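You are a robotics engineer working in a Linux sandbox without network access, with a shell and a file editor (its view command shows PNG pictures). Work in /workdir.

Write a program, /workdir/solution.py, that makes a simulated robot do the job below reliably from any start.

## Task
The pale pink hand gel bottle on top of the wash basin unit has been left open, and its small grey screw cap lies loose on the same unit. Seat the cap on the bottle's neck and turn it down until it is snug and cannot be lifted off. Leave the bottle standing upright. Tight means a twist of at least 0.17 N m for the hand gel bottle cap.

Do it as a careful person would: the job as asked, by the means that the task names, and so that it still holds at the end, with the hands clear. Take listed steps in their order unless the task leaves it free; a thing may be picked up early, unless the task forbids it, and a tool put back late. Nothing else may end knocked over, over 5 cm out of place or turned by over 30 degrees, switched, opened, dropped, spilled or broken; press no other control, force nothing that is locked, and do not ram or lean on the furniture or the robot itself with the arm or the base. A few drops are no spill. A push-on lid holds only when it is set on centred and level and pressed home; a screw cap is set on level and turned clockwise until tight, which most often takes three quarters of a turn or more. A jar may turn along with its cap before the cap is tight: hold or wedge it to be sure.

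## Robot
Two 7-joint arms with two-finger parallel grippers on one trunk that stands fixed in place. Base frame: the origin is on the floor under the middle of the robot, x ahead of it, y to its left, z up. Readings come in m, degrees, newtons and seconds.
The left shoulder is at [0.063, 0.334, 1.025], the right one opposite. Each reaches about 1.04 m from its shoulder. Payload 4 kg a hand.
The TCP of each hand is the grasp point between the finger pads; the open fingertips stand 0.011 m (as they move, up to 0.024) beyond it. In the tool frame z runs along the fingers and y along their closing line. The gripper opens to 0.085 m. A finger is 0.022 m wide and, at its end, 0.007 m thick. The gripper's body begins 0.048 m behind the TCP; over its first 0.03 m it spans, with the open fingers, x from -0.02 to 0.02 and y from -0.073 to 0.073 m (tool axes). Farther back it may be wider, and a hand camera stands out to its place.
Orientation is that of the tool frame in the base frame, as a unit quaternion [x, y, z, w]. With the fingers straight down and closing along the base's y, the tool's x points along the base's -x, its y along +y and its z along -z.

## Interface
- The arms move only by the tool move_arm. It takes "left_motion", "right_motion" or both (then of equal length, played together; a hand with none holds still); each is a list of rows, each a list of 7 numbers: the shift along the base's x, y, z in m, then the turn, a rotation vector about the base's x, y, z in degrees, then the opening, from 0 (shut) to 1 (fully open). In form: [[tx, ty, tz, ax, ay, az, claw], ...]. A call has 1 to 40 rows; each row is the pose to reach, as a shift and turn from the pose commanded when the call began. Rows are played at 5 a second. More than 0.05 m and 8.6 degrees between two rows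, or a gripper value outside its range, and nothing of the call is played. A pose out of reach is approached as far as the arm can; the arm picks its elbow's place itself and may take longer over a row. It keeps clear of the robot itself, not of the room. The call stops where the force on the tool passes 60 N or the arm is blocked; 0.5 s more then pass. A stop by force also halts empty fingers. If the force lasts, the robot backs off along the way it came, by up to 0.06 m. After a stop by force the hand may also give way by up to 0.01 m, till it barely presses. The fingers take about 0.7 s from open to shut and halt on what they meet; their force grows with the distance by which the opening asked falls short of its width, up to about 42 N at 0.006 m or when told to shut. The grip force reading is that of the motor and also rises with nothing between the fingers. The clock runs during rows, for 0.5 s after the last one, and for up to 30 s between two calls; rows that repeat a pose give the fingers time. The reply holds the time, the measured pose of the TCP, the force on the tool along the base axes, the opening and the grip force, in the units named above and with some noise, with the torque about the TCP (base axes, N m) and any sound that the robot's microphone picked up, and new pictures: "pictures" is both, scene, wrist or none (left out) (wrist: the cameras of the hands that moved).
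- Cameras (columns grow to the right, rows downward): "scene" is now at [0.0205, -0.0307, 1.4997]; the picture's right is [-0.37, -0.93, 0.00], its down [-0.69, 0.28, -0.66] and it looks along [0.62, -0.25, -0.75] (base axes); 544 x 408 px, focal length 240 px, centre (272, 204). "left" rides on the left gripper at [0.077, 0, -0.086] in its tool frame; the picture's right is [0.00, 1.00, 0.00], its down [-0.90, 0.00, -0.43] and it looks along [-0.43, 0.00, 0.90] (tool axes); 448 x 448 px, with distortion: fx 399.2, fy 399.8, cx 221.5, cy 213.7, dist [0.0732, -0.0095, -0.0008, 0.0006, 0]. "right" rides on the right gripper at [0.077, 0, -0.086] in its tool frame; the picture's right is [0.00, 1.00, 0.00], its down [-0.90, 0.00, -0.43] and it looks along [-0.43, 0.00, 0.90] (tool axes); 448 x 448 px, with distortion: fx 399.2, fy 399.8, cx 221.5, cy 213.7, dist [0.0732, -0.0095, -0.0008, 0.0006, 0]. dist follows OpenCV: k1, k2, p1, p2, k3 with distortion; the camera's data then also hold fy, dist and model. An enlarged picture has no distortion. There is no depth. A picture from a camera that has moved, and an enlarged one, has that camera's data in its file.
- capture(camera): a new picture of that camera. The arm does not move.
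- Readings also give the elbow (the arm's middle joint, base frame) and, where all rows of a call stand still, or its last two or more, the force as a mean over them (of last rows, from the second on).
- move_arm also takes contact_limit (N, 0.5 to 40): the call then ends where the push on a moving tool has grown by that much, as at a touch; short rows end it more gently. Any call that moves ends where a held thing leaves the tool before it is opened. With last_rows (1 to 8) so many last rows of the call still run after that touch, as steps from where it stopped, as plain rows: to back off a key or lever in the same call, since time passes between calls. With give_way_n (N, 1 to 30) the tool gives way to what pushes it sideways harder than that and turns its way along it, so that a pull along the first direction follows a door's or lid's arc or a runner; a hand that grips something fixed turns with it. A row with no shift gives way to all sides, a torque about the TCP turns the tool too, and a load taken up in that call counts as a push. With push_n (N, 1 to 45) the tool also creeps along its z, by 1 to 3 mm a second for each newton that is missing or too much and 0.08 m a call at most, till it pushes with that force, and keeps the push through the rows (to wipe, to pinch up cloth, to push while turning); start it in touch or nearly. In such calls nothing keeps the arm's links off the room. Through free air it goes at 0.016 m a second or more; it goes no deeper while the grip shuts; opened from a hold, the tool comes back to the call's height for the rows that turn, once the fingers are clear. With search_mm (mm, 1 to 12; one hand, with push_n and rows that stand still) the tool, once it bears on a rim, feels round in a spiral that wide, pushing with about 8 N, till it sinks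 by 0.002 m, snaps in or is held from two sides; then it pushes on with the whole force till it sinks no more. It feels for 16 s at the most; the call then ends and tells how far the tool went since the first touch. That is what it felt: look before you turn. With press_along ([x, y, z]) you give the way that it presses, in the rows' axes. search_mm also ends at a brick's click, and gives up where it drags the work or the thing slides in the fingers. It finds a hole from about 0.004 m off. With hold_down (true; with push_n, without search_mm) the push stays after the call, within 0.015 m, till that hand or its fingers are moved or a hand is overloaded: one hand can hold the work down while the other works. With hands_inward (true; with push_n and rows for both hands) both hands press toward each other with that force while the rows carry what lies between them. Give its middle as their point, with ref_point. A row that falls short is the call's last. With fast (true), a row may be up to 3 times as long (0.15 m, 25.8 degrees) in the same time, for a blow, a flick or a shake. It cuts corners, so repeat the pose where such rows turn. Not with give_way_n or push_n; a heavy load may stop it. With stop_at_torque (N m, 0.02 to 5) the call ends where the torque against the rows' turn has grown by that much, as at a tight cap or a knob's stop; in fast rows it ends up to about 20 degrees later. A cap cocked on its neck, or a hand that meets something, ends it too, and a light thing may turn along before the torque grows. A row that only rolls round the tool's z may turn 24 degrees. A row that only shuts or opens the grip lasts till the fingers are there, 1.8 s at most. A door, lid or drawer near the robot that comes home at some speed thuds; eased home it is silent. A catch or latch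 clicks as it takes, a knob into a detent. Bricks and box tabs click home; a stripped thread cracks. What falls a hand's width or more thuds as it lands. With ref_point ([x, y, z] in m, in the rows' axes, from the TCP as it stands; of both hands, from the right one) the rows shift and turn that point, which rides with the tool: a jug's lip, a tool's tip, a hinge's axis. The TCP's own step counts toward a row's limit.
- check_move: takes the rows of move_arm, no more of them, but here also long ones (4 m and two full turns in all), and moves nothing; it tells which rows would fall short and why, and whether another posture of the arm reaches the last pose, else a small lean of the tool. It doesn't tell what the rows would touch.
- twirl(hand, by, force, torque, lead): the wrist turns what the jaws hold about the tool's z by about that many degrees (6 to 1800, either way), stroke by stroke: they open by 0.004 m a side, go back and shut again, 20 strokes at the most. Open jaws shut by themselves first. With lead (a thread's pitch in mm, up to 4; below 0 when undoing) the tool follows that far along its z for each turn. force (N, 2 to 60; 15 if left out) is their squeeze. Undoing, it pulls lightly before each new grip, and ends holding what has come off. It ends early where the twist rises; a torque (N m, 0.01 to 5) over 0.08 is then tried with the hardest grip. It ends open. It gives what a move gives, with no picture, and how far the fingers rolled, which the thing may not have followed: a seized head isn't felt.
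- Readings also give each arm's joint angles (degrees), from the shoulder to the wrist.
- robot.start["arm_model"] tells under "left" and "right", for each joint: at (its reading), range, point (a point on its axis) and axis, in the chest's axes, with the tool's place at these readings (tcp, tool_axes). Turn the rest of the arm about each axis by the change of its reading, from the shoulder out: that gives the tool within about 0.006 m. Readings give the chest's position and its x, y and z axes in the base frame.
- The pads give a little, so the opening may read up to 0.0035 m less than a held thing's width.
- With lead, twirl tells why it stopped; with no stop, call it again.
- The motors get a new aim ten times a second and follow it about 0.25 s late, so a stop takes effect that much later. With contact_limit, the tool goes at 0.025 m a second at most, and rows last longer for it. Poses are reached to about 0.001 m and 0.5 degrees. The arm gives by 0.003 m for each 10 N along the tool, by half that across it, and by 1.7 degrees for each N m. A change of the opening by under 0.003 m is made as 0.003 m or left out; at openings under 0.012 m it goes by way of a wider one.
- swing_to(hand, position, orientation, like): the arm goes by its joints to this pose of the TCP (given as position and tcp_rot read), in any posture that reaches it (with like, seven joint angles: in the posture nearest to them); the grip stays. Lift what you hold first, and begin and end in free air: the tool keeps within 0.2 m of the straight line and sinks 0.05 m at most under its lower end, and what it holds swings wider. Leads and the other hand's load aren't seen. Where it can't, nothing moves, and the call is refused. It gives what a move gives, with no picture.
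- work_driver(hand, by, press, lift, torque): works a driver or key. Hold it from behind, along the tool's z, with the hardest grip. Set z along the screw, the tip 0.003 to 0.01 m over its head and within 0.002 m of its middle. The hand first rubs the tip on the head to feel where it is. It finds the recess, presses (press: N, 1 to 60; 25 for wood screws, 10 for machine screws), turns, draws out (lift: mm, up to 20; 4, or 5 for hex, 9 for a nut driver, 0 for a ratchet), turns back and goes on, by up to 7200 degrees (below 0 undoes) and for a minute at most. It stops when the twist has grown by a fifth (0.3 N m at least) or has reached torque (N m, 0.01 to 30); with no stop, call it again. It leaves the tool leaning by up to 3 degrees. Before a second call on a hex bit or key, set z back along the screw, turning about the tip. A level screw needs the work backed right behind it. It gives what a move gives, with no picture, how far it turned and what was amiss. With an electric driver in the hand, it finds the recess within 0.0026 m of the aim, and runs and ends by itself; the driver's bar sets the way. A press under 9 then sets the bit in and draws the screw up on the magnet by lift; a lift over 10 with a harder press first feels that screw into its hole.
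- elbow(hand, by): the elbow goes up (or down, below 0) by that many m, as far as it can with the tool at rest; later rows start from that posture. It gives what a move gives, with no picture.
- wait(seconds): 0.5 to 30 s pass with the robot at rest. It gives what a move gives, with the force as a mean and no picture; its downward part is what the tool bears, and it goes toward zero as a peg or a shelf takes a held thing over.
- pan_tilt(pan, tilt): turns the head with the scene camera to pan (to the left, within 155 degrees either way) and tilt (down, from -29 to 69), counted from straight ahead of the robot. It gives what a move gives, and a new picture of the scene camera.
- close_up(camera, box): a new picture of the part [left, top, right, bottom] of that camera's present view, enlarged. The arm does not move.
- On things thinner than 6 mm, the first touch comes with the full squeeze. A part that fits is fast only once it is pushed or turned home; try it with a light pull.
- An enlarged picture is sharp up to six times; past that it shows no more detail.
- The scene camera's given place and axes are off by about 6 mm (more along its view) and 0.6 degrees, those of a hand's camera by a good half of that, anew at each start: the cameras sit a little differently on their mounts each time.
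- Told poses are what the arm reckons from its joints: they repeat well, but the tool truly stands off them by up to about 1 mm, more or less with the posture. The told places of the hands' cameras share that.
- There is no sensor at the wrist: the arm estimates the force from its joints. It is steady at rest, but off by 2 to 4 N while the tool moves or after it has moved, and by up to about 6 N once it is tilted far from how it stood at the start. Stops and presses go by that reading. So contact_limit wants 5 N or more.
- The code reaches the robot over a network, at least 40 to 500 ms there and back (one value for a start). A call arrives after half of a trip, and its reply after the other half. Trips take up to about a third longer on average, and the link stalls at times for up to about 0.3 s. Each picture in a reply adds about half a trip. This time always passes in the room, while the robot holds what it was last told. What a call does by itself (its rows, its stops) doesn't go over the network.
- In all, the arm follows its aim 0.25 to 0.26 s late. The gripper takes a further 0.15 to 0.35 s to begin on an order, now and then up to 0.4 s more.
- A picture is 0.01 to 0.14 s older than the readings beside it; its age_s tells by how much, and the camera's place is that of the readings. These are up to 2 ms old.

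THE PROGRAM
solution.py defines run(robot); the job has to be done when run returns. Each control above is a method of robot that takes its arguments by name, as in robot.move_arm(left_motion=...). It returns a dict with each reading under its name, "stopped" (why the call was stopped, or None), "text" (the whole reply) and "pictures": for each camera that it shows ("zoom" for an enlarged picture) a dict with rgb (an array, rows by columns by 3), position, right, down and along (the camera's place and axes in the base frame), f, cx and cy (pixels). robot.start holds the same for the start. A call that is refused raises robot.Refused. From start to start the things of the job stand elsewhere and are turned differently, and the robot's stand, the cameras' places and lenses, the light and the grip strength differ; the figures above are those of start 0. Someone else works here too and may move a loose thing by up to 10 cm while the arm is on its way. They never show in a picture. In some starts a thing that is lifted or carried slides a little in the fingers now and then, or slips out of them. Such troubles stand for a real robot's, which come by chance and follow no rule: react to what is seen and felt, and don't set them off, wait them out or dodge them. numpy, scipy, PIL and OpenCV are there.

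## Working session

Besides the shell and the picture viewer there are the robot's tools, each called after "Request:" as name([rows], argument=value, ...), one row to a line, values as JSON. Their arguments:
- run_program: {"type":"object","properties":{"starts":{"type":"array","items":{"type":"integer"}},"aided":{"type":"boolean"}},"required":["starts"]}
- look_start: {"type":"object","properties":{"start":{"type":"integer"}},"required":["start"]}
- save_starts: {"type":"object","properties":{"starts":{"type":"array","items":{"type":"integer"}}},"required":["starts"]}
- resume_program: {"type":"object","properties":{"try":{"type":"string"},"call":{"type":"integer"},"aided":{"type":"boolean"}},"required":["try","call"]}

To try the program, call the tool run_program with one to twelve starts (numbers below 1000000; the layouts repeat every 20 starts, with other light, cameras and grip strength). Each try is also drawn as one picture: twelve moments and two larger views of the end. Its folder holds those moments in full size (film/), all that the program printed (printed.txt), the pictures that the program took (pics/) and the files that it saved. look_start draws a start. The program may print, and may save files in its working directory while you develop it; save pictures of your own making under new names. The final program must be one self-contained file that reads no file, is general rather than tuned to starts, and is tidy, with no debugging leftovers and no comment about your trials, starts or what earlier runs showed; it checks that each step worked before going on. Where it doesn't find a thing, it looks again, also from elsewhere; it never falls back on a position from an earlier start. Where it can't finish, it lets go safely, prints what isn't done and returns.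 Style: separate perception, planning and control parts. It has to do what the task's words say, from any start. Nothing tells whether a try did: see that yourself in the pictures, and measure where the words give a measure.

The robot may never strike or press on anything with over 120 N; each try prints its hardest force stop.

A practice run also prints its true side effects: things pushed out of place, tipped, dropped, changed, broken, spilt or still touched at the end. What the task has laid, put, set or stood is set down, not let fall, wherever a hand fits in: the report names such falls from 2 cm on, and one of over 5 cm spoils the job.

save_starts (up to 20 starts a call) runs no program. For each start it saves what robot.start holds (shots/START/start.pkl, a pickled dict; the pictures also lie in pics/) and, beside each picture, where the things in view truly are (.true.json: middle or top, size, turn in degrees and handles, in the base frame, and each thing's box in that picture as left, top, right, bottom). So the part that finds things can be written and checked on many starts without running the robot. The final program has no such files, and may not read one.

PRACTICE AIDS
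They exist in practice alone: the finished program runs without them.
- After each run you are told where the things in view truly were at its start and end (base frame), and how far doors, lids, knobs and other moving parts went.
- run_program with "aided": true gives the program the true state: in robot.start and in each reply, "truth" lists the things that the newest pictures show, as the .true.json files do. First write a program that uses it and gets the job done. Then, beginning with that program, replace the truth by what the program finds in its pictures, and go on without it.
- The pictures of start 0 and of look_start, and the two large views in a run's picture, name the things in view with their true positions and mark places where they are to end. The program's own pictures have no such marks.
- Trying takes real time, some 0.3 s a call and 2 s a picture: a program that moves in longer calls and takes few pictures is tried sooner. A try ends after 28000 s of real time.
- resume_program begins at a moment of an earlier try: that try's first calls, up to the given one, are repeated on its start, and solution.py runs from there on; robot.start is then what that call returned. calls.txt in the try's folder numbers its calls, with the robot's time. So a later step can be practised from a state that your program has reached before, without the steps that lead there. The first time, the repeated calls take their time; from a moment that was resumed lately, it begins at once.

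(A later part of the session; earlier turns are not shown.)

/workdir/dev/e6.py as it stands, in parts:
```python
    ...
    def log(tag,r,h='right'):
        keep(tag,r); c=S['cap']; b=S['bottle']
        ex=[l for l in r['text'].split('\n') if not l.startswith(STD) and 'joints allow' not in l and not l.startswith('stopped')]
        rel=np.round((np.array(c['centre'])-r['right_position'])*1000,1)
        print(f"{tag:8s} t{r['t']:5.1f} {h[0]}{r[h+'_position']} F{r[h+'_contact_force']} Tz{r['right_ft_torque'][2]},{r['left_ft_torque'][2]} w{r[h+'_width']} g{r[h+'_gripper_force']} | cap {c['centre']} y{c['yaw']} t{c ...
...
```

View /workdir/dev/m.png

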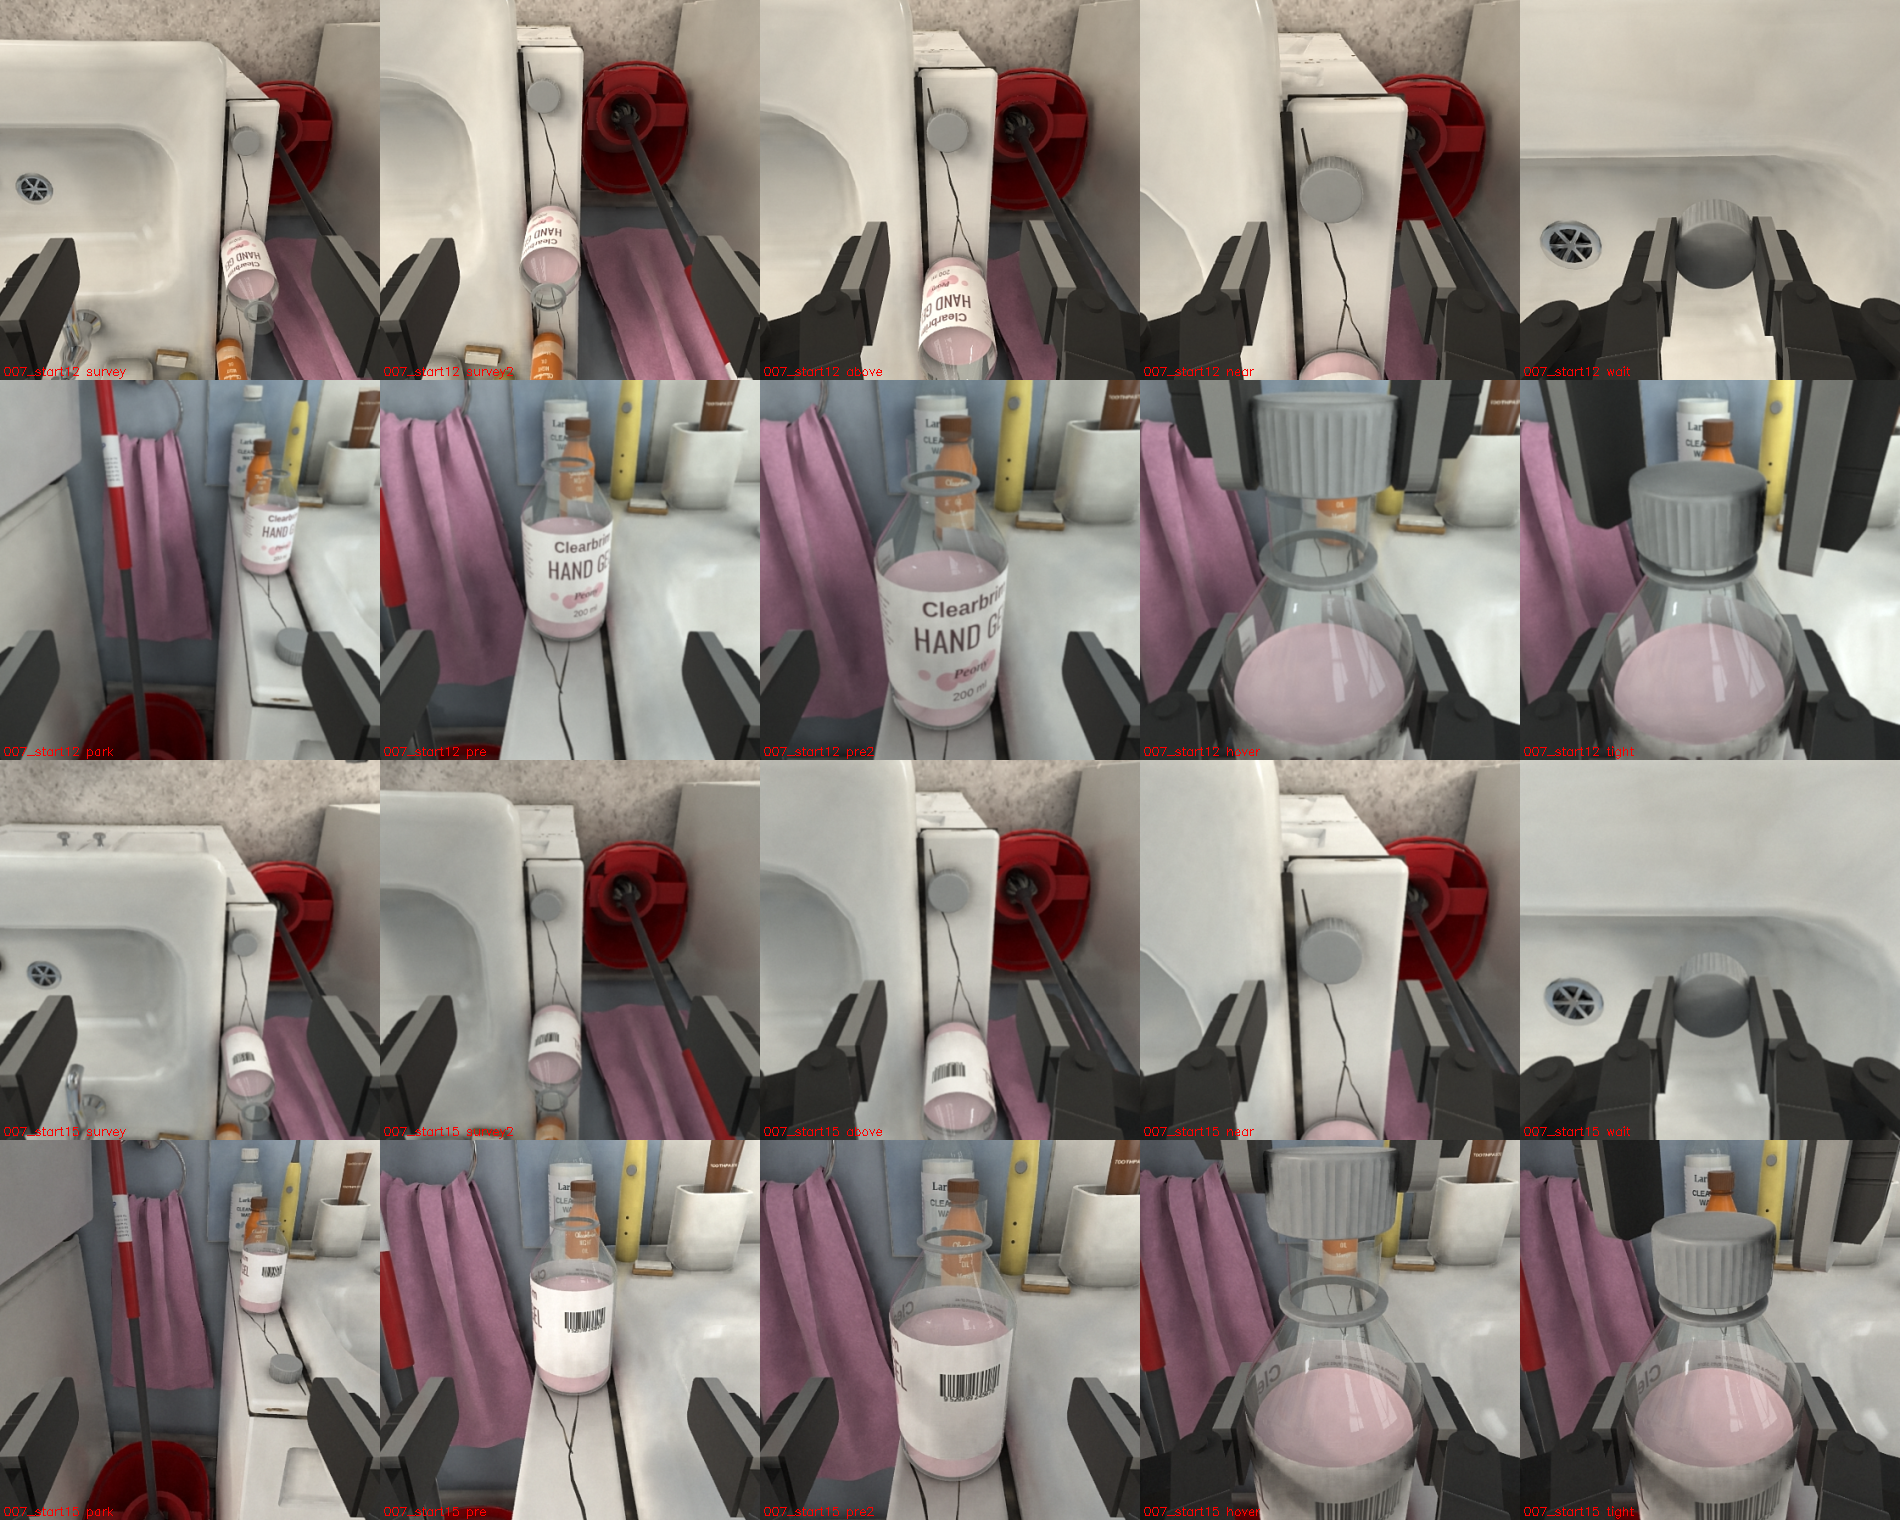

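```bash
cd /workdir; cat > dev/data.py <<'EOF'
import pickle,glob,numpy as np
from scipy.spatial.transform import Rotation as Rot
def load(pat='runs/007_start*'):
    out={}
    for d in sorted(glob.glob(pat)):
        try: out[d.split('/')[-1]]=pickle.load(open(d+'/data.pkl','rb'))
        except FileNotFoundError: pass
    return out
def get(D,tag,cam,i=-1):
    l=[e for e in D if e['tag']==tag and e['cam']==cam]
    return l[i] if l else None
def tool(e,h=None):
    h=h or e['cam']; return np.array(e['state'][h+'_position']),Rot.from_quat(e['state'][h+'_tcp_rot']).as_matrix()
EOF
cat > dev/t3.py <<'EOF'
import sys; sys.path.insert(0,'dev')
from data import *; from lib import project; import cv2
A=load()
for k,D in list(A.items())[:4]:
    for tag,cam in(('survey','right'),('pre','left')):
        e=get(D,tag,cam); p,R=tool(e); c=e['pic']
        print(k,cam,np.round(R.T@(c['position']-p),4),np.round(R.T@c['along'],4),np.round(R.T@c['right'],4),c['f'],c['fy'],c['cx'],c['cy'],c['dist'],c.get('age_s'))
ims=[]
for k,tag,cam in(('007_start12','survey','right'),('007_start15','pre','left')):
    e=get(A[k],tag,cam); im=e['pic']['rgb'][:,:,::-1]
    im=(255*(im/255.)**0.6).astype(np.uint8)
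    im=np.hstack([im[240:448,0:130],im[240:448,318:448]]); ims.append(cv2.resize(im,None,fx=3.5,fy=3.5,interpolation=cv2.INTER_CUBIC))
cv2.imwrite('dev/m.png',np.hstack(ims))
EOF
python dev/t3.py
```

```text
007_start12 right [ 0.0764  0.0002 -0.0863] [-0.4299  0.0029  0.9029] [ 0.003   1.     -0.0017] 399.2 399.8 221.5 213.7 [ 0.0732 -0.0095 -0.0008  0.0006  0.    ] 0.043
007_start12 left [ 0.0768 -0.001  -0.0865] [-0.4294 -0.0014  0.9031] [-2.4e-03  1.0e+00  5.0e-04] 399.2 399.8 221.5 213.7 [ 0.0732 -0.0095 -0.0008  0.0006  0.    ] 0.045
007_start13 right [ 0.0772  0.0005 -0.0862] [-4.310e-01 -2.000e-04  9.024e-01] [-5.e-04  1.e+00 -1.e-04] 399.2 399.8 221.5 213.7 [ 0.0732 -0.0095 -0.0008  0.0006  0.    ] 0.099
007_start13 left [ 0.0769  0.0003 -0.0872] [-0.4304  0.0017  0.9027] [ 0.001   1.     -0.0014] 399.2 399.8 221.5 213.7 [ 0.0732 -0.0095 -0.0008  0.0006  0.    ] 0.088
007_start14 right [ 0.0771 -0.0007 -0.0866] [-4.285e-01  3.000e-04  9.035e-01] [ 6.e-04  1.e+00 -1.e-04] 399.2 399.8 221.5 213.7 [ 0.0732 -0.0095 -0.0008  0.0006  0.    ] 0.086
007_start14 left [ 0.0772  0.0009 -0.086 ] [-0.4327  0.0022  0.9015] [ 6.0e-04  1.0e+00 -2.2e-03] 399.2 399.8 221.5 213.7 [ 0.0732 -0.0095 -0.0008  0.0006  0.    ] 0.082
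007_start15 right [ 0.0761 -0.0003 -0.0863] [-0.432   0.001   0.9018] [-0.      1.     -0.0012] 399.2 399.8 221.5 213.7 [ 0.0732 -0.0095 -0.0008  0.0006  0.    ] 0.104
007_start15 left [ 0.0769 -0.0003 -0.0847] [-0.4298 -0.0014  0.9029] [-1.3e-03  1.0e+00  9.0e-04] 399.2 399.8 221.5 213.7 [ 0.0732 -0.0095 -0.0008  0.0006  0.    ] 0.112
```

View /workdir/dev/m.png

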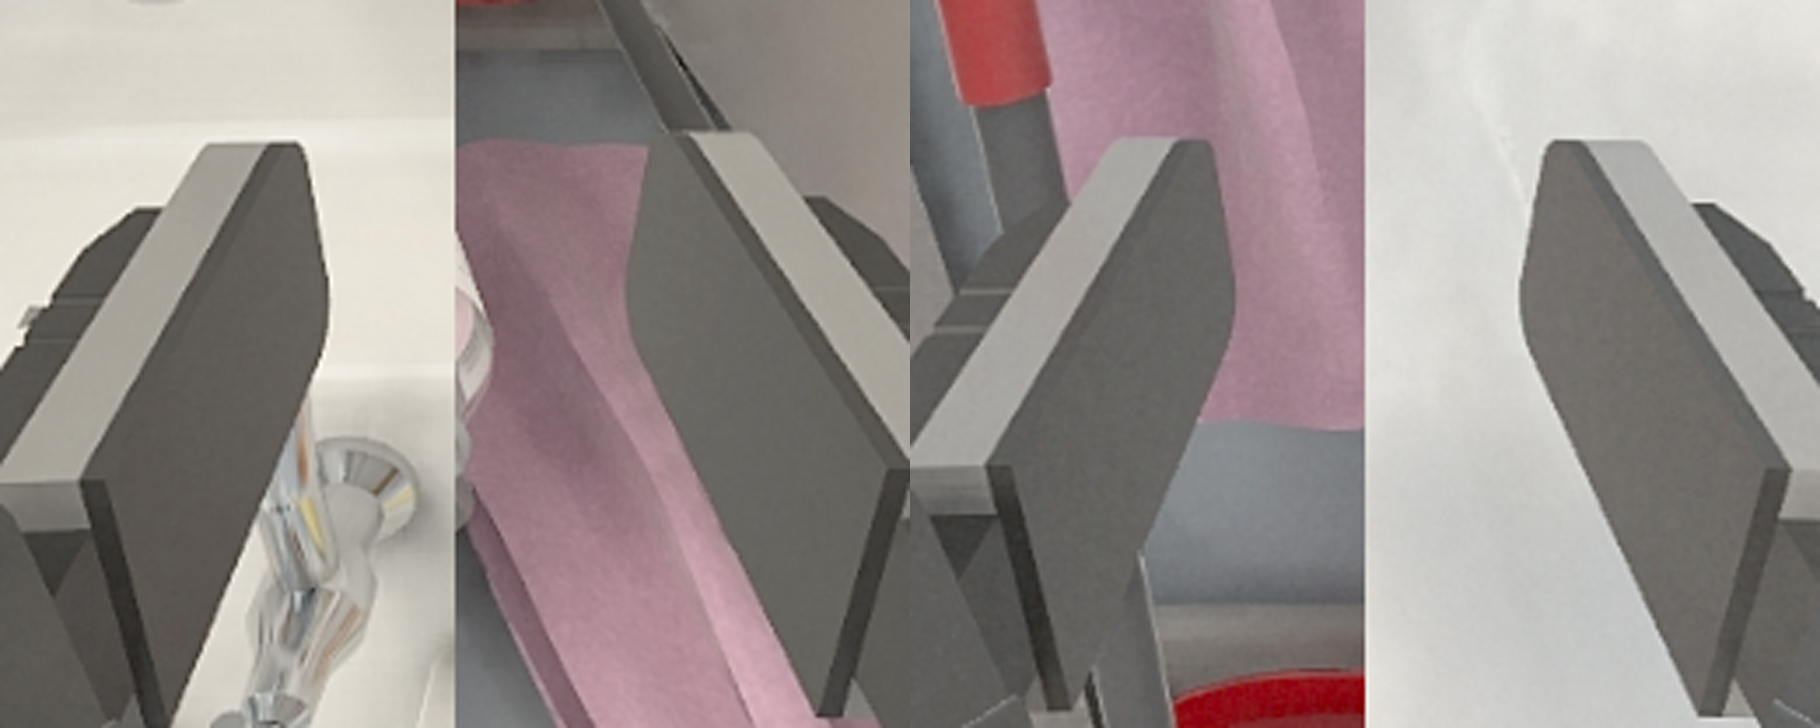

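```bash
cd /workdir; cat > dev/t3.py <<'EOF'
import sys; sys.path.insert(0,'dev')
from data import *; from lib import project; import cv2
A=load()
for k in ('007_start12','007_start15'):
  for cam in ('right','left'):
    for e in A[k]:
        if e['cam']!=cam: continue
        p,R=tool(e); c=e['pic']
        print(k[4:],cam,e['tag'].ljust(8),np.round(1000*R.T@(c['position']-p),1),np.round(R.T@c['along'],4),c.get('age_s'))
print(A[k][3]['pic'].keys())
EOF
python dev/t3.py
```

```text
start12 right start    [ 76.    0.  -86.2] [-0.4296  0.0025  0.9031] 0.024
start12 right aside    [ 76.5   0.6 -85.9] [-0.4299  0.0023  0.9029] 0.022
start12 right survey   [ 76.4   0.2 -86.3] [-0.4299  0.0029  0.9029] 0.043
start12 right survey2  [ 76.4   0.2 -85.9] [-0.4295  0.0038  0.903 ] 0.022
start12 right above    [ 76.3   0.2 -86.1] [-0.4295  0.0031  0.9031] 0.03
start12 right near     [ 76.5   0.4 -86.3] [-0.431   0.0029  0.9023] 0.035
start12 right grip     [ 76.4   0.1 -86.4] [-0.4301  0.0025  0.9028] 0.045
start12 right wait     [ 76.5  -0.  -86.1] [-0.4306  0.002   0.9026] 0.03
start12 right high     [ 76.4   0.1 -86. ] [-0.43    0.0024  0.9029] 0.046
start12 right hover    [ 76.4   0.1 -86.3] [-0.43    0.0035  0.9028] 0.044
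start12 left start    [ 76.7   0.8 -86.2] [-0.4299  0.0028  0.9028] 0.034
start12 left park     [ 76.7  -0.6 -86.2] [-0.4301 -0.003   0.9028] 0.033
start12 left pre      [ 76.8  -1.  -86.5] [-0.4294 -0.0014  0.9031] 0.045
start12 left pre2     [ 76.9  -0.9 -86.1] [-0.4289 -0.0029  0.9034] 0.027
start12 left around   [ 76.9  -1.1 -86.2] [-0.4313 -0.0023  0.9022] 0.042
start12 left hold     [ 76.9  -1.1 -86.3] [-0.4304 -0.0019  0.9028] 0.043
start12 left high     [ 76.5  -1.  -86.5] [-0.4297 -0.002   0.9029] 0.015
start12 left hover    [ 76.5  -1.1 -86.4] [-0.4302 -0.0019  0.9027] 0.027
start12 left down     [ 76.5  -1.  -86.4] [-0.4301 -0.0019  0.9027] 0.025
start12 left seated   [ 76.5  -1.1 -86.4] [-0.4304 -0.0015  0.9027] 0.031
start12 left tight    [ 76.5  -1.  -86.4] [-0.4308 -0.0019  0.9024] 0.041
start12 left free     [ 76.7  -0.8 -86.5] [-0.4304 -0.0022  0.9026] 0.031
start12 left end      [ 76.6  -0.7 -86.1] [-0.4312 -0.0023  0.9022] 0.033
start15 right start    [ 76.4  -0.6 -86. ] [-0.4314  0.0011  0.9021] 0.11
start15 right aside    [ 76.6  -0.4 -86.1] [-4.320e-01  8.000e-04  9.019e-01] 0.094
start15 right survey   [ 76.1  -0.3 -86.3] [-0.432   0.001   0.9018] 0.104
start15 right survey2  [ 76.2  -0.8 -86.2] [-4.318e-01  9.000e-04  9.020e-01] 0.113
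start15 right above    [ 76.4  -0.5 -86.3] [-4.314e-01  9.000e-04  9.022e-01] 0.099
start15 right near     [ 76.4  -0.3 -86.4] [-4.318e-01  9.000e-04  9.018e-01] 0.121
start15 right grip     [ 76.5  -0.3 -86.5] [-0.4322  0.0021  0.9018] 0.115
start15 right wait     [ 76.4  -1.  -86.1] [-0.4324  0.0024  0.9017] 0.117
start15 right high     [ 76.2  -0.5 -86.3] [-0.4312  0.001   0.9023] 0.092
start15 right hover    [ 76.5  -0.5 -86.4] [-4.316e-01  5.000e-04  9.020e-01] 0.098
start15 left start    [ 75.7   0.2 -86.1] [-0.432   0.0019  0.9019] 0.111
start15 left park     [ 76.7  -0.3 -84.6] [-4.285e-01  9.000e-04  9.035e-01] 0.122
start15 left pre      [ 76.9  -0.3 -84.7] [-0.4298 -0.0014  0.9029] 0.112
start15 left pre2     [ 76.8  -0.  -84.8] [-4.293e-01 -7.000e-04  9.031e-01] 0.1
start15 left around   [ 77.   -0.4 -84.8] [-4.281e-01 -3.000e-04  9.037e-01] 0.09
start15 left hold     [ 76.9  -0.6 -84.9] [-4.283e-01 -1.000e-04  9.036e-01] 0.116
start15 left high     [ 77.   -0.5 -84.8] [-4.289e-01 -1.000e-04  9.033e-01] 0.111
start15 left hover    [ 76.9  -0.2 -84.8] [-0.4279 -0.0019  0.9038] 0.093
start15 left down     [ 76.9  -0.5 -84.7] [-4.297e-01 -3.000e-04  9.029e-01] 0.1
start15 left tight    [ 77.   -0.5 -84.7] [-4.303e-01 -1.000e-04  9.027e-01] 0.098
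start15 left free     [ 77.1  -0.2 -84.5] [-0.4299 -0.002   0.9028] 0.096
start15 left end      [ 76.6  -0.2 -84.7] [-4.288e-01  6.000e-04  9.034e-01] 0.097
dict_keys(['position', 'right', 'down', 'along', 'f', 'cx', 'cy', 'fy', 'dist', 'model', 'age_s', 'rgb'])
```

```bash
cd /workdir; cat > dev/per.py <<'EOF'
import numpy as np, cv2
from scipy.spatial.transform import Rotation
X,Y,Z=np.eye(3)
def unit(v): return v/np.linalg.norm(v,axis=-1,keepdims=True)
CAMERA_PLACE=np.array([0.077,0.0,-0.086])
CAMERA_TILT=np.radians(25.5)
CAMERA_AXES=np.array([[0,-np.cos(CAMERA_TILT),-np.sin(CAMERA_TILT)],[1,0,0],[0,-np.sin(CAMERA_TILT),np.cos(CAMERA_TILT)]])

class View:
    def __init__(self,picture,position,axes,mount):
        self.lens=np.array([[picture['f'],0,picture['cx']],[0,picture['fy'],picture['cy']],[0,0,1]])
        rgb=picture['rgb']; self.size=rgb.shape[1::-1]
        maps=cv2.initUndistortRectifyMap(self.lens,np.array(picture['dist']),None,self.lens,self.size,cv2.CV_32FC1)
        rgb=cv2.remap(rgb,*maps,cv2.INTER_CUBIC,borderMode=cv2.BORDER_REPLICATE); self.rgb=rgb
        r,g,b=cv2.split(np.log(cv2.GaussianBlur(rgb.astype(np.float32),(0,0),0.7)+20))
        tones=np.dstack([(r+g+b)/3,r-g,b-g])
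        white=np.median(tones[tones[...,0]>=np.quantile(tones[...,0],0.85)],axis=0)
        self.tones=tones-white
        self.eye=position+axes@mount; self.axes=axes@CAMERA_AXES
    def project(self,P):
        q=(P-self.eye)@(self.lens@self.axes.T).T
        return q[...,:2]/np.maximum(q[...,2:],1e-3)
    def ray(self,px):
        return unit(self.axes@np.linalg.solve(self.lens,[*px,1.0]))
    def sample(self,px):
        px=px.astype(np.float32)
        return cv2.remap(self.tones,px[...,0],px[...,1],cv2.INTER_LINEAR,borderMode=cv2.BORDER_REPLICATE)

# an outline: rows of [point(3), tangent(3), expected step(3)]
ANY=np.zeros(3); LIGHTER=np.array([1.,0,0]); PINKER=np.array([0,2.,0])
def line(a,b,n,step=ANY):
    a,b=np.array(a,float),np.array(b,float)
    return np.hstack([np.linspace(a,b,n),np.tile([*unit(b-a),*step],(n,1))])
def arc(radius,height,start,end,n,step=ANY):
    t=start+(end-start)*(np.arange(n)+.5)/n; c,s,o=np.cos(t),np.sin(t),np.zeros(n)
    return np.hstack([np.column_stack([radius*c,radius*s,o+height]),np.sign(end-start)*np.column_stack([-s,c,o]),np.tile(step,(n,1))])
def support(view,outline,places,reach=1.3):
    """step measured towards the right hand side of the tangent (in picture, y down)"""
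    mid=places.mean(0); p=outline[:,:3]
    t=unit(view.project(mid+p+1e-4*outline[:,3:6])-view.project(mid+p)); n=reach*np.column_stack([-t[:,1],t[:,0]])
    px=view.project(places[:,None]+p)
    d=view.sample(px+n)-view.sample(px-n); want=outline[:,6:]
    s=np.where(want.any(1),np.maximum((d*want).sum(-1),0),np.linalg.norm(d,axis=-1))
    inside=((px>1)&(px<np.array(view.size)-2)).all(-1)
    return inside*s*s/(s*s+0.08**2)*(1+0.3*np.minimum(s,0.6))
def grid(half,step):
    ax=[np.arange(-round(h/step),round(h/step)+1)*step for h in np.broadcast_to(half,3)]
    return np.stack(np.meshgrid(*ax),-1).reshape(-1,3)
def fit(views,shape,guess,half,step=0.001,fine=0.0001):
    best=np.array(guess,float); free=np.broadcast_to(half,3)>0
    while True:
        places=best+grid(half,step); score=0
        for v in views:
            o=shape(v.eye-best); reach=max(1.3,0.6*step*v.lens[0,0]/np.linalg.norm(v.eye-best))
            score=score+np.concatenate([support(v,o,c,reach).mean(1) for c in np.array_split(places,len(places)//4000+1)])/len(views)
        best=places[score.argmax()]
        if step<=fine*1.5: return best,float(score.max())
        half,step=2*step*free,step/2
def draw(view,o,place,k=3,col=(0,255,0),im=None):
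    if im is None: im=cv2.resize(np.ascontiguousarray(view.rgb[:,:,::-1]),None,fx=k,fy=k,interpolation=cv2.INTER_CUBIC)
    for u in view.project(place+o[:,:3]): cv2.circle(im,tuple(int(x) for x in np.clip((u+.5)*k-.5,-9999,9999)),1,col,-1)
    return im
def crop(im,view,P,w,k=3):
    u=(view.project(np.array(P))*k).astype(int); p=w*k; big=np.pad(im,((p,p),(p,p),(0,0))); u=np.clip(u,0,447*k)
    return big[u[1]:u[1]+2*p,u[0]:u[0]+2*p]
def pads(width,rubber=0.0015,thick=0.0065,rear=-0.0265,length=0.0375,face=0.011):
    parts=[]
    for s in(-1,1):
        a,b=s*(width/2+rubber),s*(width/2+thick); front=rear+length; st=s*LIGHTER
        parts+=[line([face,a,rear+.002],[face,a,front-.004],20,st),line([face,b,front-.012],[face,b,rear+.002],12,st),
                line([face,b-s*.0007,rear],[face,a+s*.0007,rear],8,st),
                line([face-.001,a+s*.0007,front-.001],[face-.001,b-s*.0007,front-.001],5)]
    return np.vstack(parts)
EOF
cat > dev/t4.py <<'EOF'
import sys; sys.path.insert(0,'dev')
from data import *; from per import *; import time
A=load(); ims=[]
for k,tag,cam in(('007_start12','survey','right'),('007_start15','pre','left'),('007_start13','above','right')):
    e=get(A[k],tag,cam); v=View(e['pic'],np.zeros(3),np.eye(3),CAMERA_PLACE); w=e['state'][cam+'_width']
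    o=pads(w,rear=-0.0265 if w>.08 else -0.018); t=time.time(); p,s=fit([v],lambda eye:o,np.zeros(3),0.011); print(k,cam,w,np.round(p*1000,1),s,time.time()-t)
    im=draw(v,o,p); ims.append(im[220*3:448*3])
cv2.imwrite('dev/m.png',np.vstack(ims))
EOF
python dev/t4.py
```

```text
007_start12 right 0.0851 [-0.6  2.9  1.9] 0.9515723122881796 0.2891871929168701
007_start15 left 0.085 [-1.5  1.6  3.6] 0.9792081230309597 0.24023032188415527
007_start13 right 0.0512 [ 2.6  0.  -1. ] 1.090654119476114 0.24914145469665527
```

View /workdir/dev/m.png

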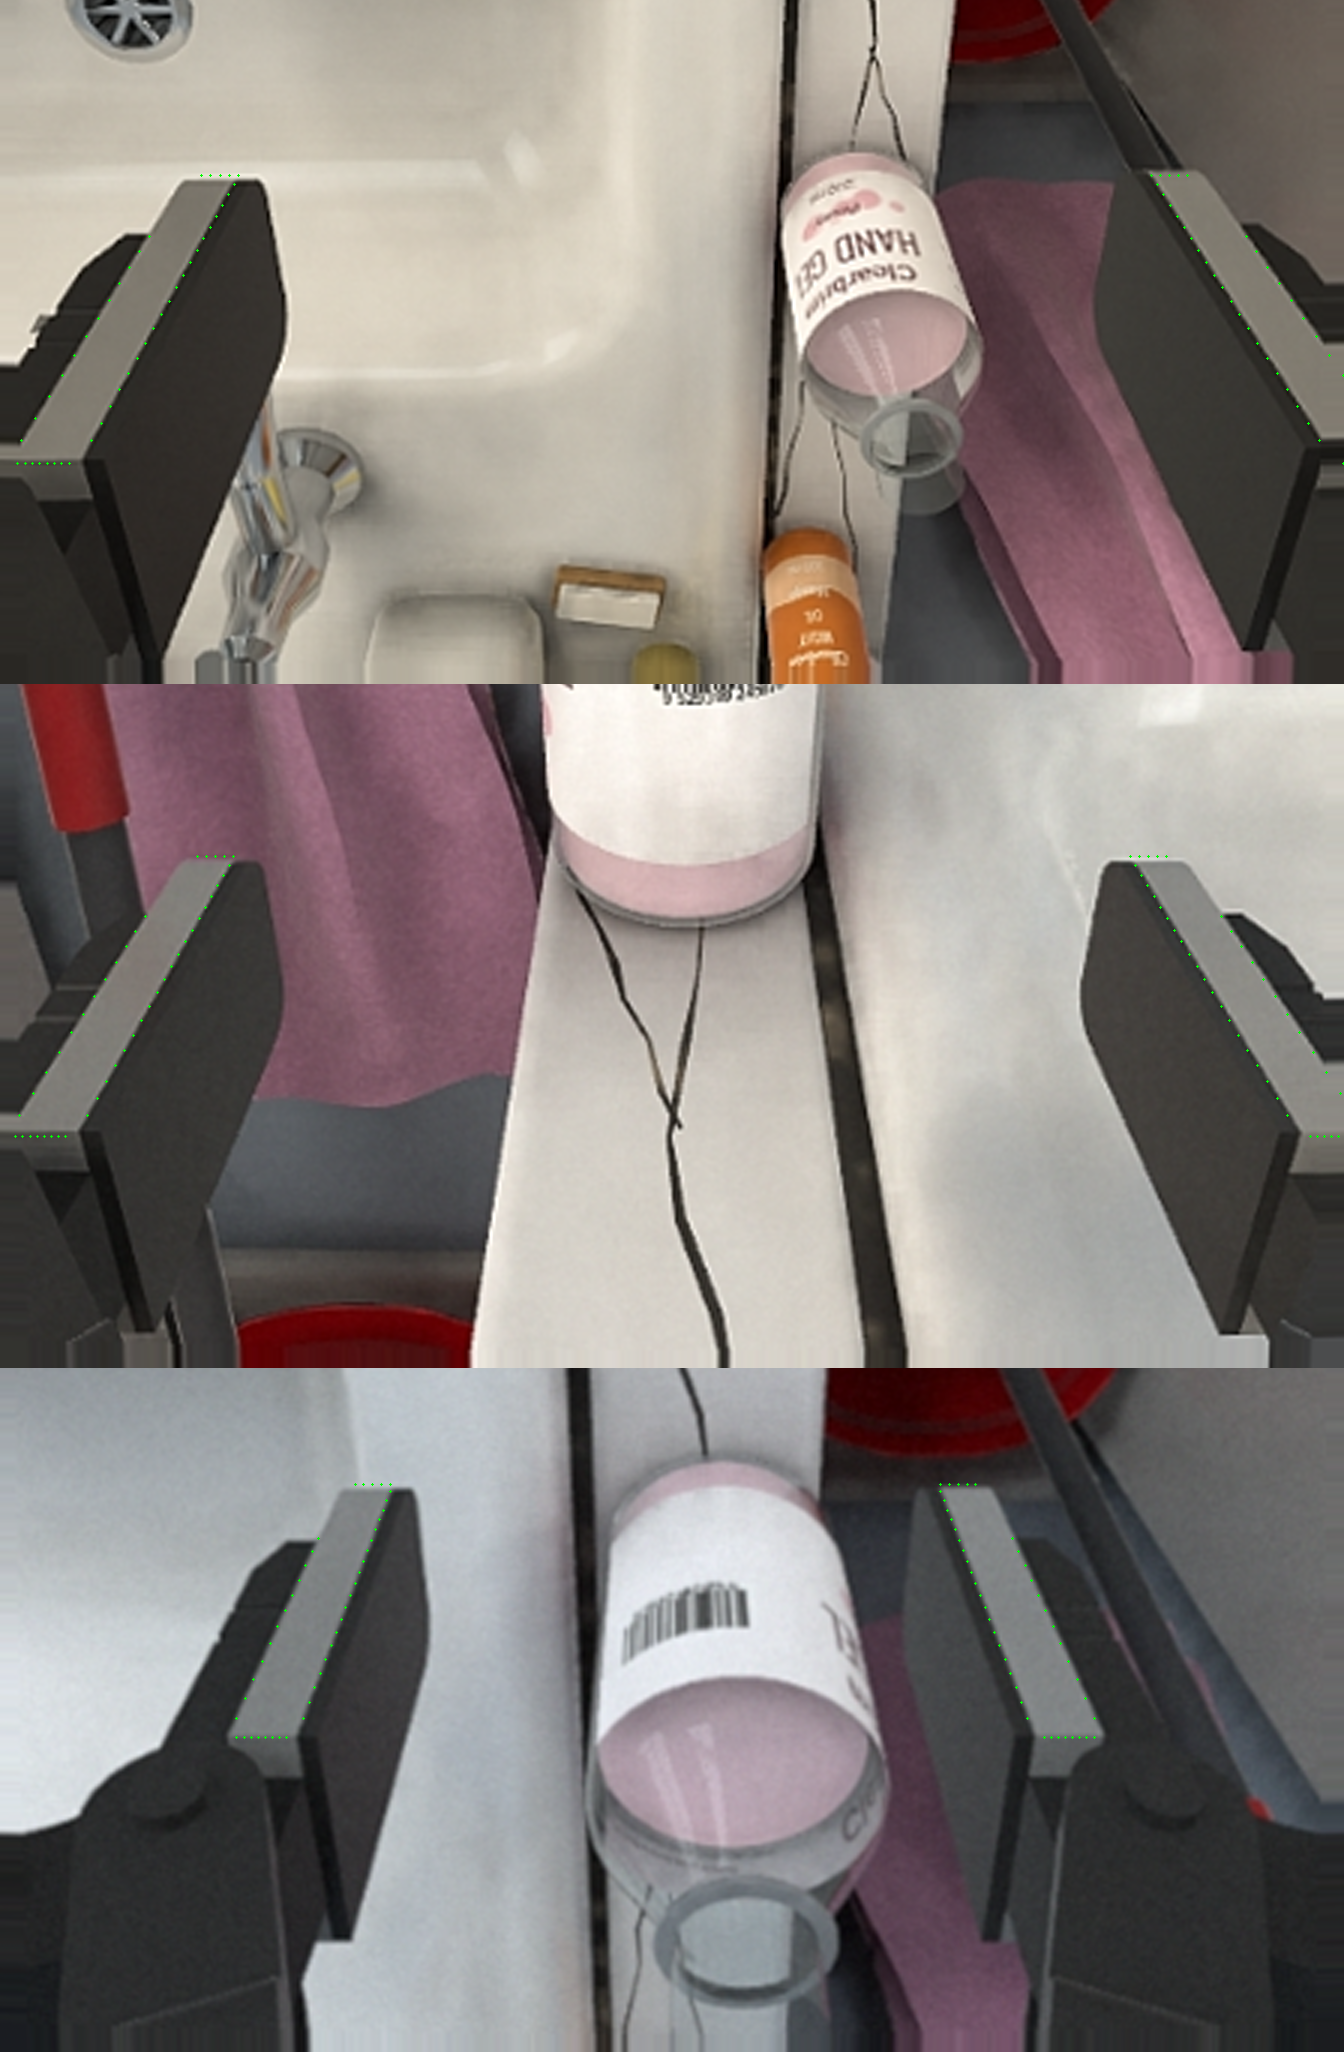

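```bash
cd /workdir; cat > dev/t4.py <<'EOF'
import sys; sys.path.insert(0,'dev')
from data import *; from per import *; import time
from scipy.optimize import minimize
A=load(); V=[]
for k,D in A.items():
    for tag in('survey','above'):
        e=get(D,tag,'right'); v=View(e['pic'],np.zeros(3),np.eye(3),CAMERA_PLACE); w=e['state']['right_width']; w=0.0851 if w>.08 else 0.0511
        o=pads(w,rear=-0.0265 if w>.08 else -0.018); p,s=fit([v],lambda eye:o,np.zeros(3),0.011); V.append([k,tag,v,w,p])
def total(rubber,thick,length,sel='above',keep=False):
    S=[]
    for x in V:
        k,tag,v,w,p=x
        if sel and tag!=sel: continue
        o=pads(w,rubber,thick,-0.0265 if w>.08 else -0.018,length); q,s=fit([v],lambda eye:o,p,0.001,0.0005,0.00006); S.append(s)
        if keep: x.append((q,s))
    return np.mean(S)
for th in(0.006,0.00625,0.0065,0.00675):
    print(th,[round(total(0.0015,th,L),3) for L in(0.0355,0.036,0.0365,0.037,0.0375)])
pickle.dump(V,open('/tmp/V.pkl','wb'))
EOF
python dev/t4.py
```

```text
0.006 [np.float64(1.071), np.float64(1.08), np.float64(1.076), np.float64(1.058), np.float64(1.028)]
0.00625 [np.float64(1.094), np.float64(1.107), np.float64(1.106), np.float64(1.092), np.float64(1.065)]
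0.0065 [np.float64(1.098), np.float64(1.115), np.float64(1.117), np.float64(1.107), np.float64(1.086)]
0.00675 [np.float64(1.093), np.float64(1.113), np.float64(1.118), np.float64(1.112), np.float64(1.094)]
```

```bash
cd /workdir; sed -i 's/thick=0.0065,rear=-0.0265,length=0.0375/thick=0.0066,rear=-0.0265,length=0.0364/' dev/per.py
cat >> dev/per.py <<'EOF'
def tangent_angles(eye,radius):
    a=np.arctan2(eye[1],eye[0]); d=np.hypot(eye[0],eye[1]); return a,np.arccos(min(radius/d,1.0))
def cap_shape(eye,step=ANY,R=0.0154,H=0.016,Rt=0.0149,up=Z):
    """outline about the cap's centre; step is what is expected from the cap to what lies round it"""
    a,w=tangent_angles(eye,R); parts=[arc(Rt,H/2,a+w,a+2*np.pi-w,28,step)]
    if w>0.2:
        parts+=[arc(R,-H/2,a-w,a+w,20,step),arc(Rt,H/2,a-w,a+w,10)]
        for s in(-1,1):
            p=R*np.array([np.cos(a+s*w),np.sin(a+s*w),0]); parts.append(line(p-s*Z*H*.4,p+s*Z*H*.4,6,step))
    return np.vstack(parts)
def calib(e,rear=None):
    v=View(e['pic'],np.zeros(3),np.eye(3),CAMERA_PLACE); w=e['state'][e['cam']+'_width']
    o=pads(0.0851,rear=-0.0265) if w>.08 else pads(0.0511,rear=-0.018)
    p,s=fit([v],lambda eye:o,np.zeros(3),0.011); return CAMERA_PLACE-p,s
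EOF
cat > dev/t5.py <<'EOF'
import sys; sys.path.insert(0,'dev')
from data import *; from per import *
np.set_printoptions(suppress=True,precision=1,linewidth=200)
A=load(); ims=[]; M={}; E=[]
for k,D in A.items():
    m=[calib(get(D,t,'right')) for t in('survey','survey2','above','near')]
    l=[calib(get(D,t,'left')) for t in('start','park','pre','pre2')]
    M[k]=(np.array([x[0] for x in m]),np.array([x[0] for x in l]))
    print(k[4:],*[(x[0]-CAMERA_PLACE)*1000 for x in m],'|',*[(x[0]-CAMERA_PLACE)*1000 for x in l],round(min(x[1] for x in m+l),2))
pickle.dump(M,open('/tmp/M.pkl','wb'))
for i in(0,1): print((np.mean([m[i] for m in M.values()],0)-CAMERA_PLACE)*1000, (np.std([m[i] for m in M.values()],0))*1000)
for k,D in A.items():
    row=[]
    for tag in('survey','survey2','above','near'):
        e=get(D,tag,'right'); v=View(e['pic'],*tool(e),M[k][0][3]); c=np.array(e['truth']['cap']['centre'])
        sh=lambda eye:cap_shape(eye,LIGHTER); p,s=fit([v],sh,c,0.008); row+=[*(p-c)*1000,s*10]
        if len(ims)<12: ims.append(crop(draw(v,sh(v.eye-p),p),v,p,60))
    E.append(row); print(k[4:],np.array(row))
print(np.mean(E,0)); print(np.std(E,0))
cv2.imwrite('dev/m.png',np.vstack([np.hstack(ims[i:i+4]) for i in range(0,12,4)]))
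EOF
python dev/t5.py
```

```text
start12 [ 0.4 -2.9 -2.1] [ 0.4 -2.9 -2. ] [ 0.3 -2.8 -3.6] [ 0.3 -2.8 -3.6] | [1.5 2.9 3.8] [1.5 2.8 3.6] [1.5 2.8 3.6] [1.6 2.8 3.8] 0.79
start13 [-2.5  0.   1.6] [-2.5  0.   1.6] [-2.9  0.   1.1] [-2.8  0.   1. ] | [-2.6  2.4 -3.1] [-2.5  2.4 -3.4] [-2.5  2.4 -3.3] [-2.5  2.4 -3.4] 0.8
start14 [ 0.8 -1.2 -4.5] [ 0.8 -1.2 -4.5] [ 0.5 -1.4 -5.5] [ 0.5 -1.4 -5.4] | [-3.8  0.1 -0.9] [-4.1  0.1 -0.4] [-4.   0.2 -0.8] [-4.   0.2 -0.8] 0.81
start15 [ 0.6 -1.2 -3.8] [ 0.8 -1.2 -3.9] [ 0.5 -1.2 -4.9] [ 0.6 -1.2 -5. ] | [ 1.5 -1.6 -4.1] [ 1.5 -1.8 -4.1] [ 1.5 -1.8 -4.1] [ 1.5 -1.8 -4.1] 1.02
start16 [ 0.5 -1.2 -0.6] [ 0.5 -1.2 -0.5] [ 0.3 -1.1 -1.6] [ 0.4 -1.1 -1.8] | [-2.1 -0.1 -2.8] [-2.  -0.1 -2.8] [-2.  -0.1 -2.8] [-2.1 -0.1 -2.8] 0.89
start17 [-1.6  2.8  0. ] [-1.5  2.6 -0.1] [-1.9  2.6 -0.8] [-1.8  2.8 -0.9] | [-0.1  1.2 -8.1] [-0.3  1.2 -7.9] [-0.3  1.2 -7.9] [-0.1  1.2 -8.1] 0.88
start18 [ 1.9  3.1 -8.5] [ 2.   3.3 -8.6] [ 1.6  3.4 -9.5] [ 1.6  3.4 -9.5] | [ 2.8  5.  -7.6] [ 2.8  5.  -7.5] [ 2.8  5.  -7.6] [ 2.6  5.  -7.6] 0.95
start20 [ 0.4  2.1 -6.1] [ 0.4  2.1 -6.1] [ 0.3  2.1 -7.3] [ 0.3  2.3 -7.3] | [3.3 0.4 7. ] [3.4 0.4 6.3] [3.3 0.4 6.3] [3.4 0.2 6.3] 0.7
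start21 [-3.3  0.1  3.9] [-3.3  0.   3.5] [-3.6  0.1  3.1] [-3.6  0.1  3.1] | [-1.1  3.3 -2. ] [-1.1  3.3 -2.1] [-1.1  3.3 -2. ] [-1.1  3.3 -2. ] 0.74
start22 [-1.8  2.4  1.4] [-1.6  2.5  1.4] [-1.9  2.5  0.5] [-1.9  2.5  0.5] | [2.3 1.  1.6] [2.1 0.9 1.8] [2.1 0.9 1.8] [2.  0.9 2. ] 0.84
start28 [ 0.4 -3.1 -1.4] [ 0.3 -3.3 -1.3] [ 0.3 -3.1 -2.6] [ 0.5 -3.1 -3. ] | [-1.6  0.8  5. ] [-1.8  0.8  6. ] [-1.8  0.8  5.1] [-1.8  0.8  5.1] 0.65
start39 [ 1.9 -1.6 -3.8] [ 1.8 -1.5 -3.6] [ 1.6 -1.6 -4.6] [ 1.6 -1.6 -4.6] | [-0.8  1.5 -3.3] [-0.8  1.5 -3.3] [-0.8  1.5 -3.3] [-0.8  1.5 -3.3] 0.93
[[-0.2 -0.1 -2. ]
 [-0.2 -0.1 -2. ]
 [-0.4 -0.  -3. ]
 [-0.4 -0.  -3. ]] [[1.6 2.1 3.4]
 [1.6 2.1 3.3]
 [1.6 2.1 3.5]
 [1.6 2.1 3.5]]
[[-0.1  1.4 -1.2]
 [-0.1  1.4 -1.1]
 [-0.1  1.4 -1.2]
 [-0.1  1.4 -1.2]] [[2.2 1.7 4.5]
 [2.2 1.7 4.5]
 [2.2 1.7 4.4]
 [2.2 1.7 4.5]]
start12 [-4.5 -1.  10.5  3.9 -1.9  0.7 11.   3.9 -2.5  0.2  9.2  3.9 -1.2 -1.1  3.6  3.9]
start13 [ -4.   -2.4  10.5   5.    2.9 -11.3  -6.2   4.5   0.6  -8.8   7.6   3.9   1.4   0.4   3.5   3.4]
start14 [ 0.1 -2.3  8.   5.1  2.  -9.8  6.3  4.4 -0.4 -9.9  6.9  4.1  1.1  0.   2.5  3.5]
start15 [-1.9 -1.5  8.   5.4 -0.4 -7.   7.7  4.6 -1.6 -9.4 10.4  4.3  0.9 -0.1  2.7  4.1]
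start16 [-0.6 -2.6  1.6  5.9 -1.9 -4.3 10.5  3.7 -1.5 -9.6 10.5  4.3  0.  -1.1  1.9  4.1]
start17 [-1.  -4.3  7.9  5.3 -0.9  2.5 10.2  3.5 -3.   0.4 10.2  3.5  0.4 -0.7  2.6  4.2]
start18 [  2.7 -10.5  -9.8   4.4  -1.9   1.6  10.5   3.8  -2.9   1.1  11.2   4.   -1.8   0.9   5.3   3.2]
start20 [-1.9 -9.3  9.4  4.8 -3.6 -6.4  6.9  3.4 -1.1 -7.5  7.   4.  -0.5  0.6  2.   3.9]
start21 [  4.7  -8.8 -10.8   4.4  -0.2 -10.5   6.2   4.3  -2.4  -9.3   7.7   4.   -1.6   0.5   5.5   3.6]
start22 [-6.1 -3.4 11.   4.2 -3.4  0.7  8.   4.2 -3.9  1.9 10.   3.5 -1.2 -0.7  3.5  3.6]
start28 [ -4.2  -4.   11.2   4.9   2.  -10.6  -2.1   4.6  -2.   -8.8   7.    4.3   0.2   0.9   0.1   3.8]
start39 [-2.6  0.4  5.8  5.6  2.1 -8.9 -5.2  4.6 -1.9 -8.1 10.4  4.2 -1.4  0.1  3.9  3.9]
[-1.6 -4.1  5.3  4.9 -0.4 -5.3  5.3  4.1 -1.9 -5.6  9.   4.  -0.3 -0.   3.1  3.7]
[3.  3.3 7.4 0.6 2.1 5.1 6.  0.4 1.2 4.7 1.6 0.3 1.1 0.7 1.4 0.3]
```

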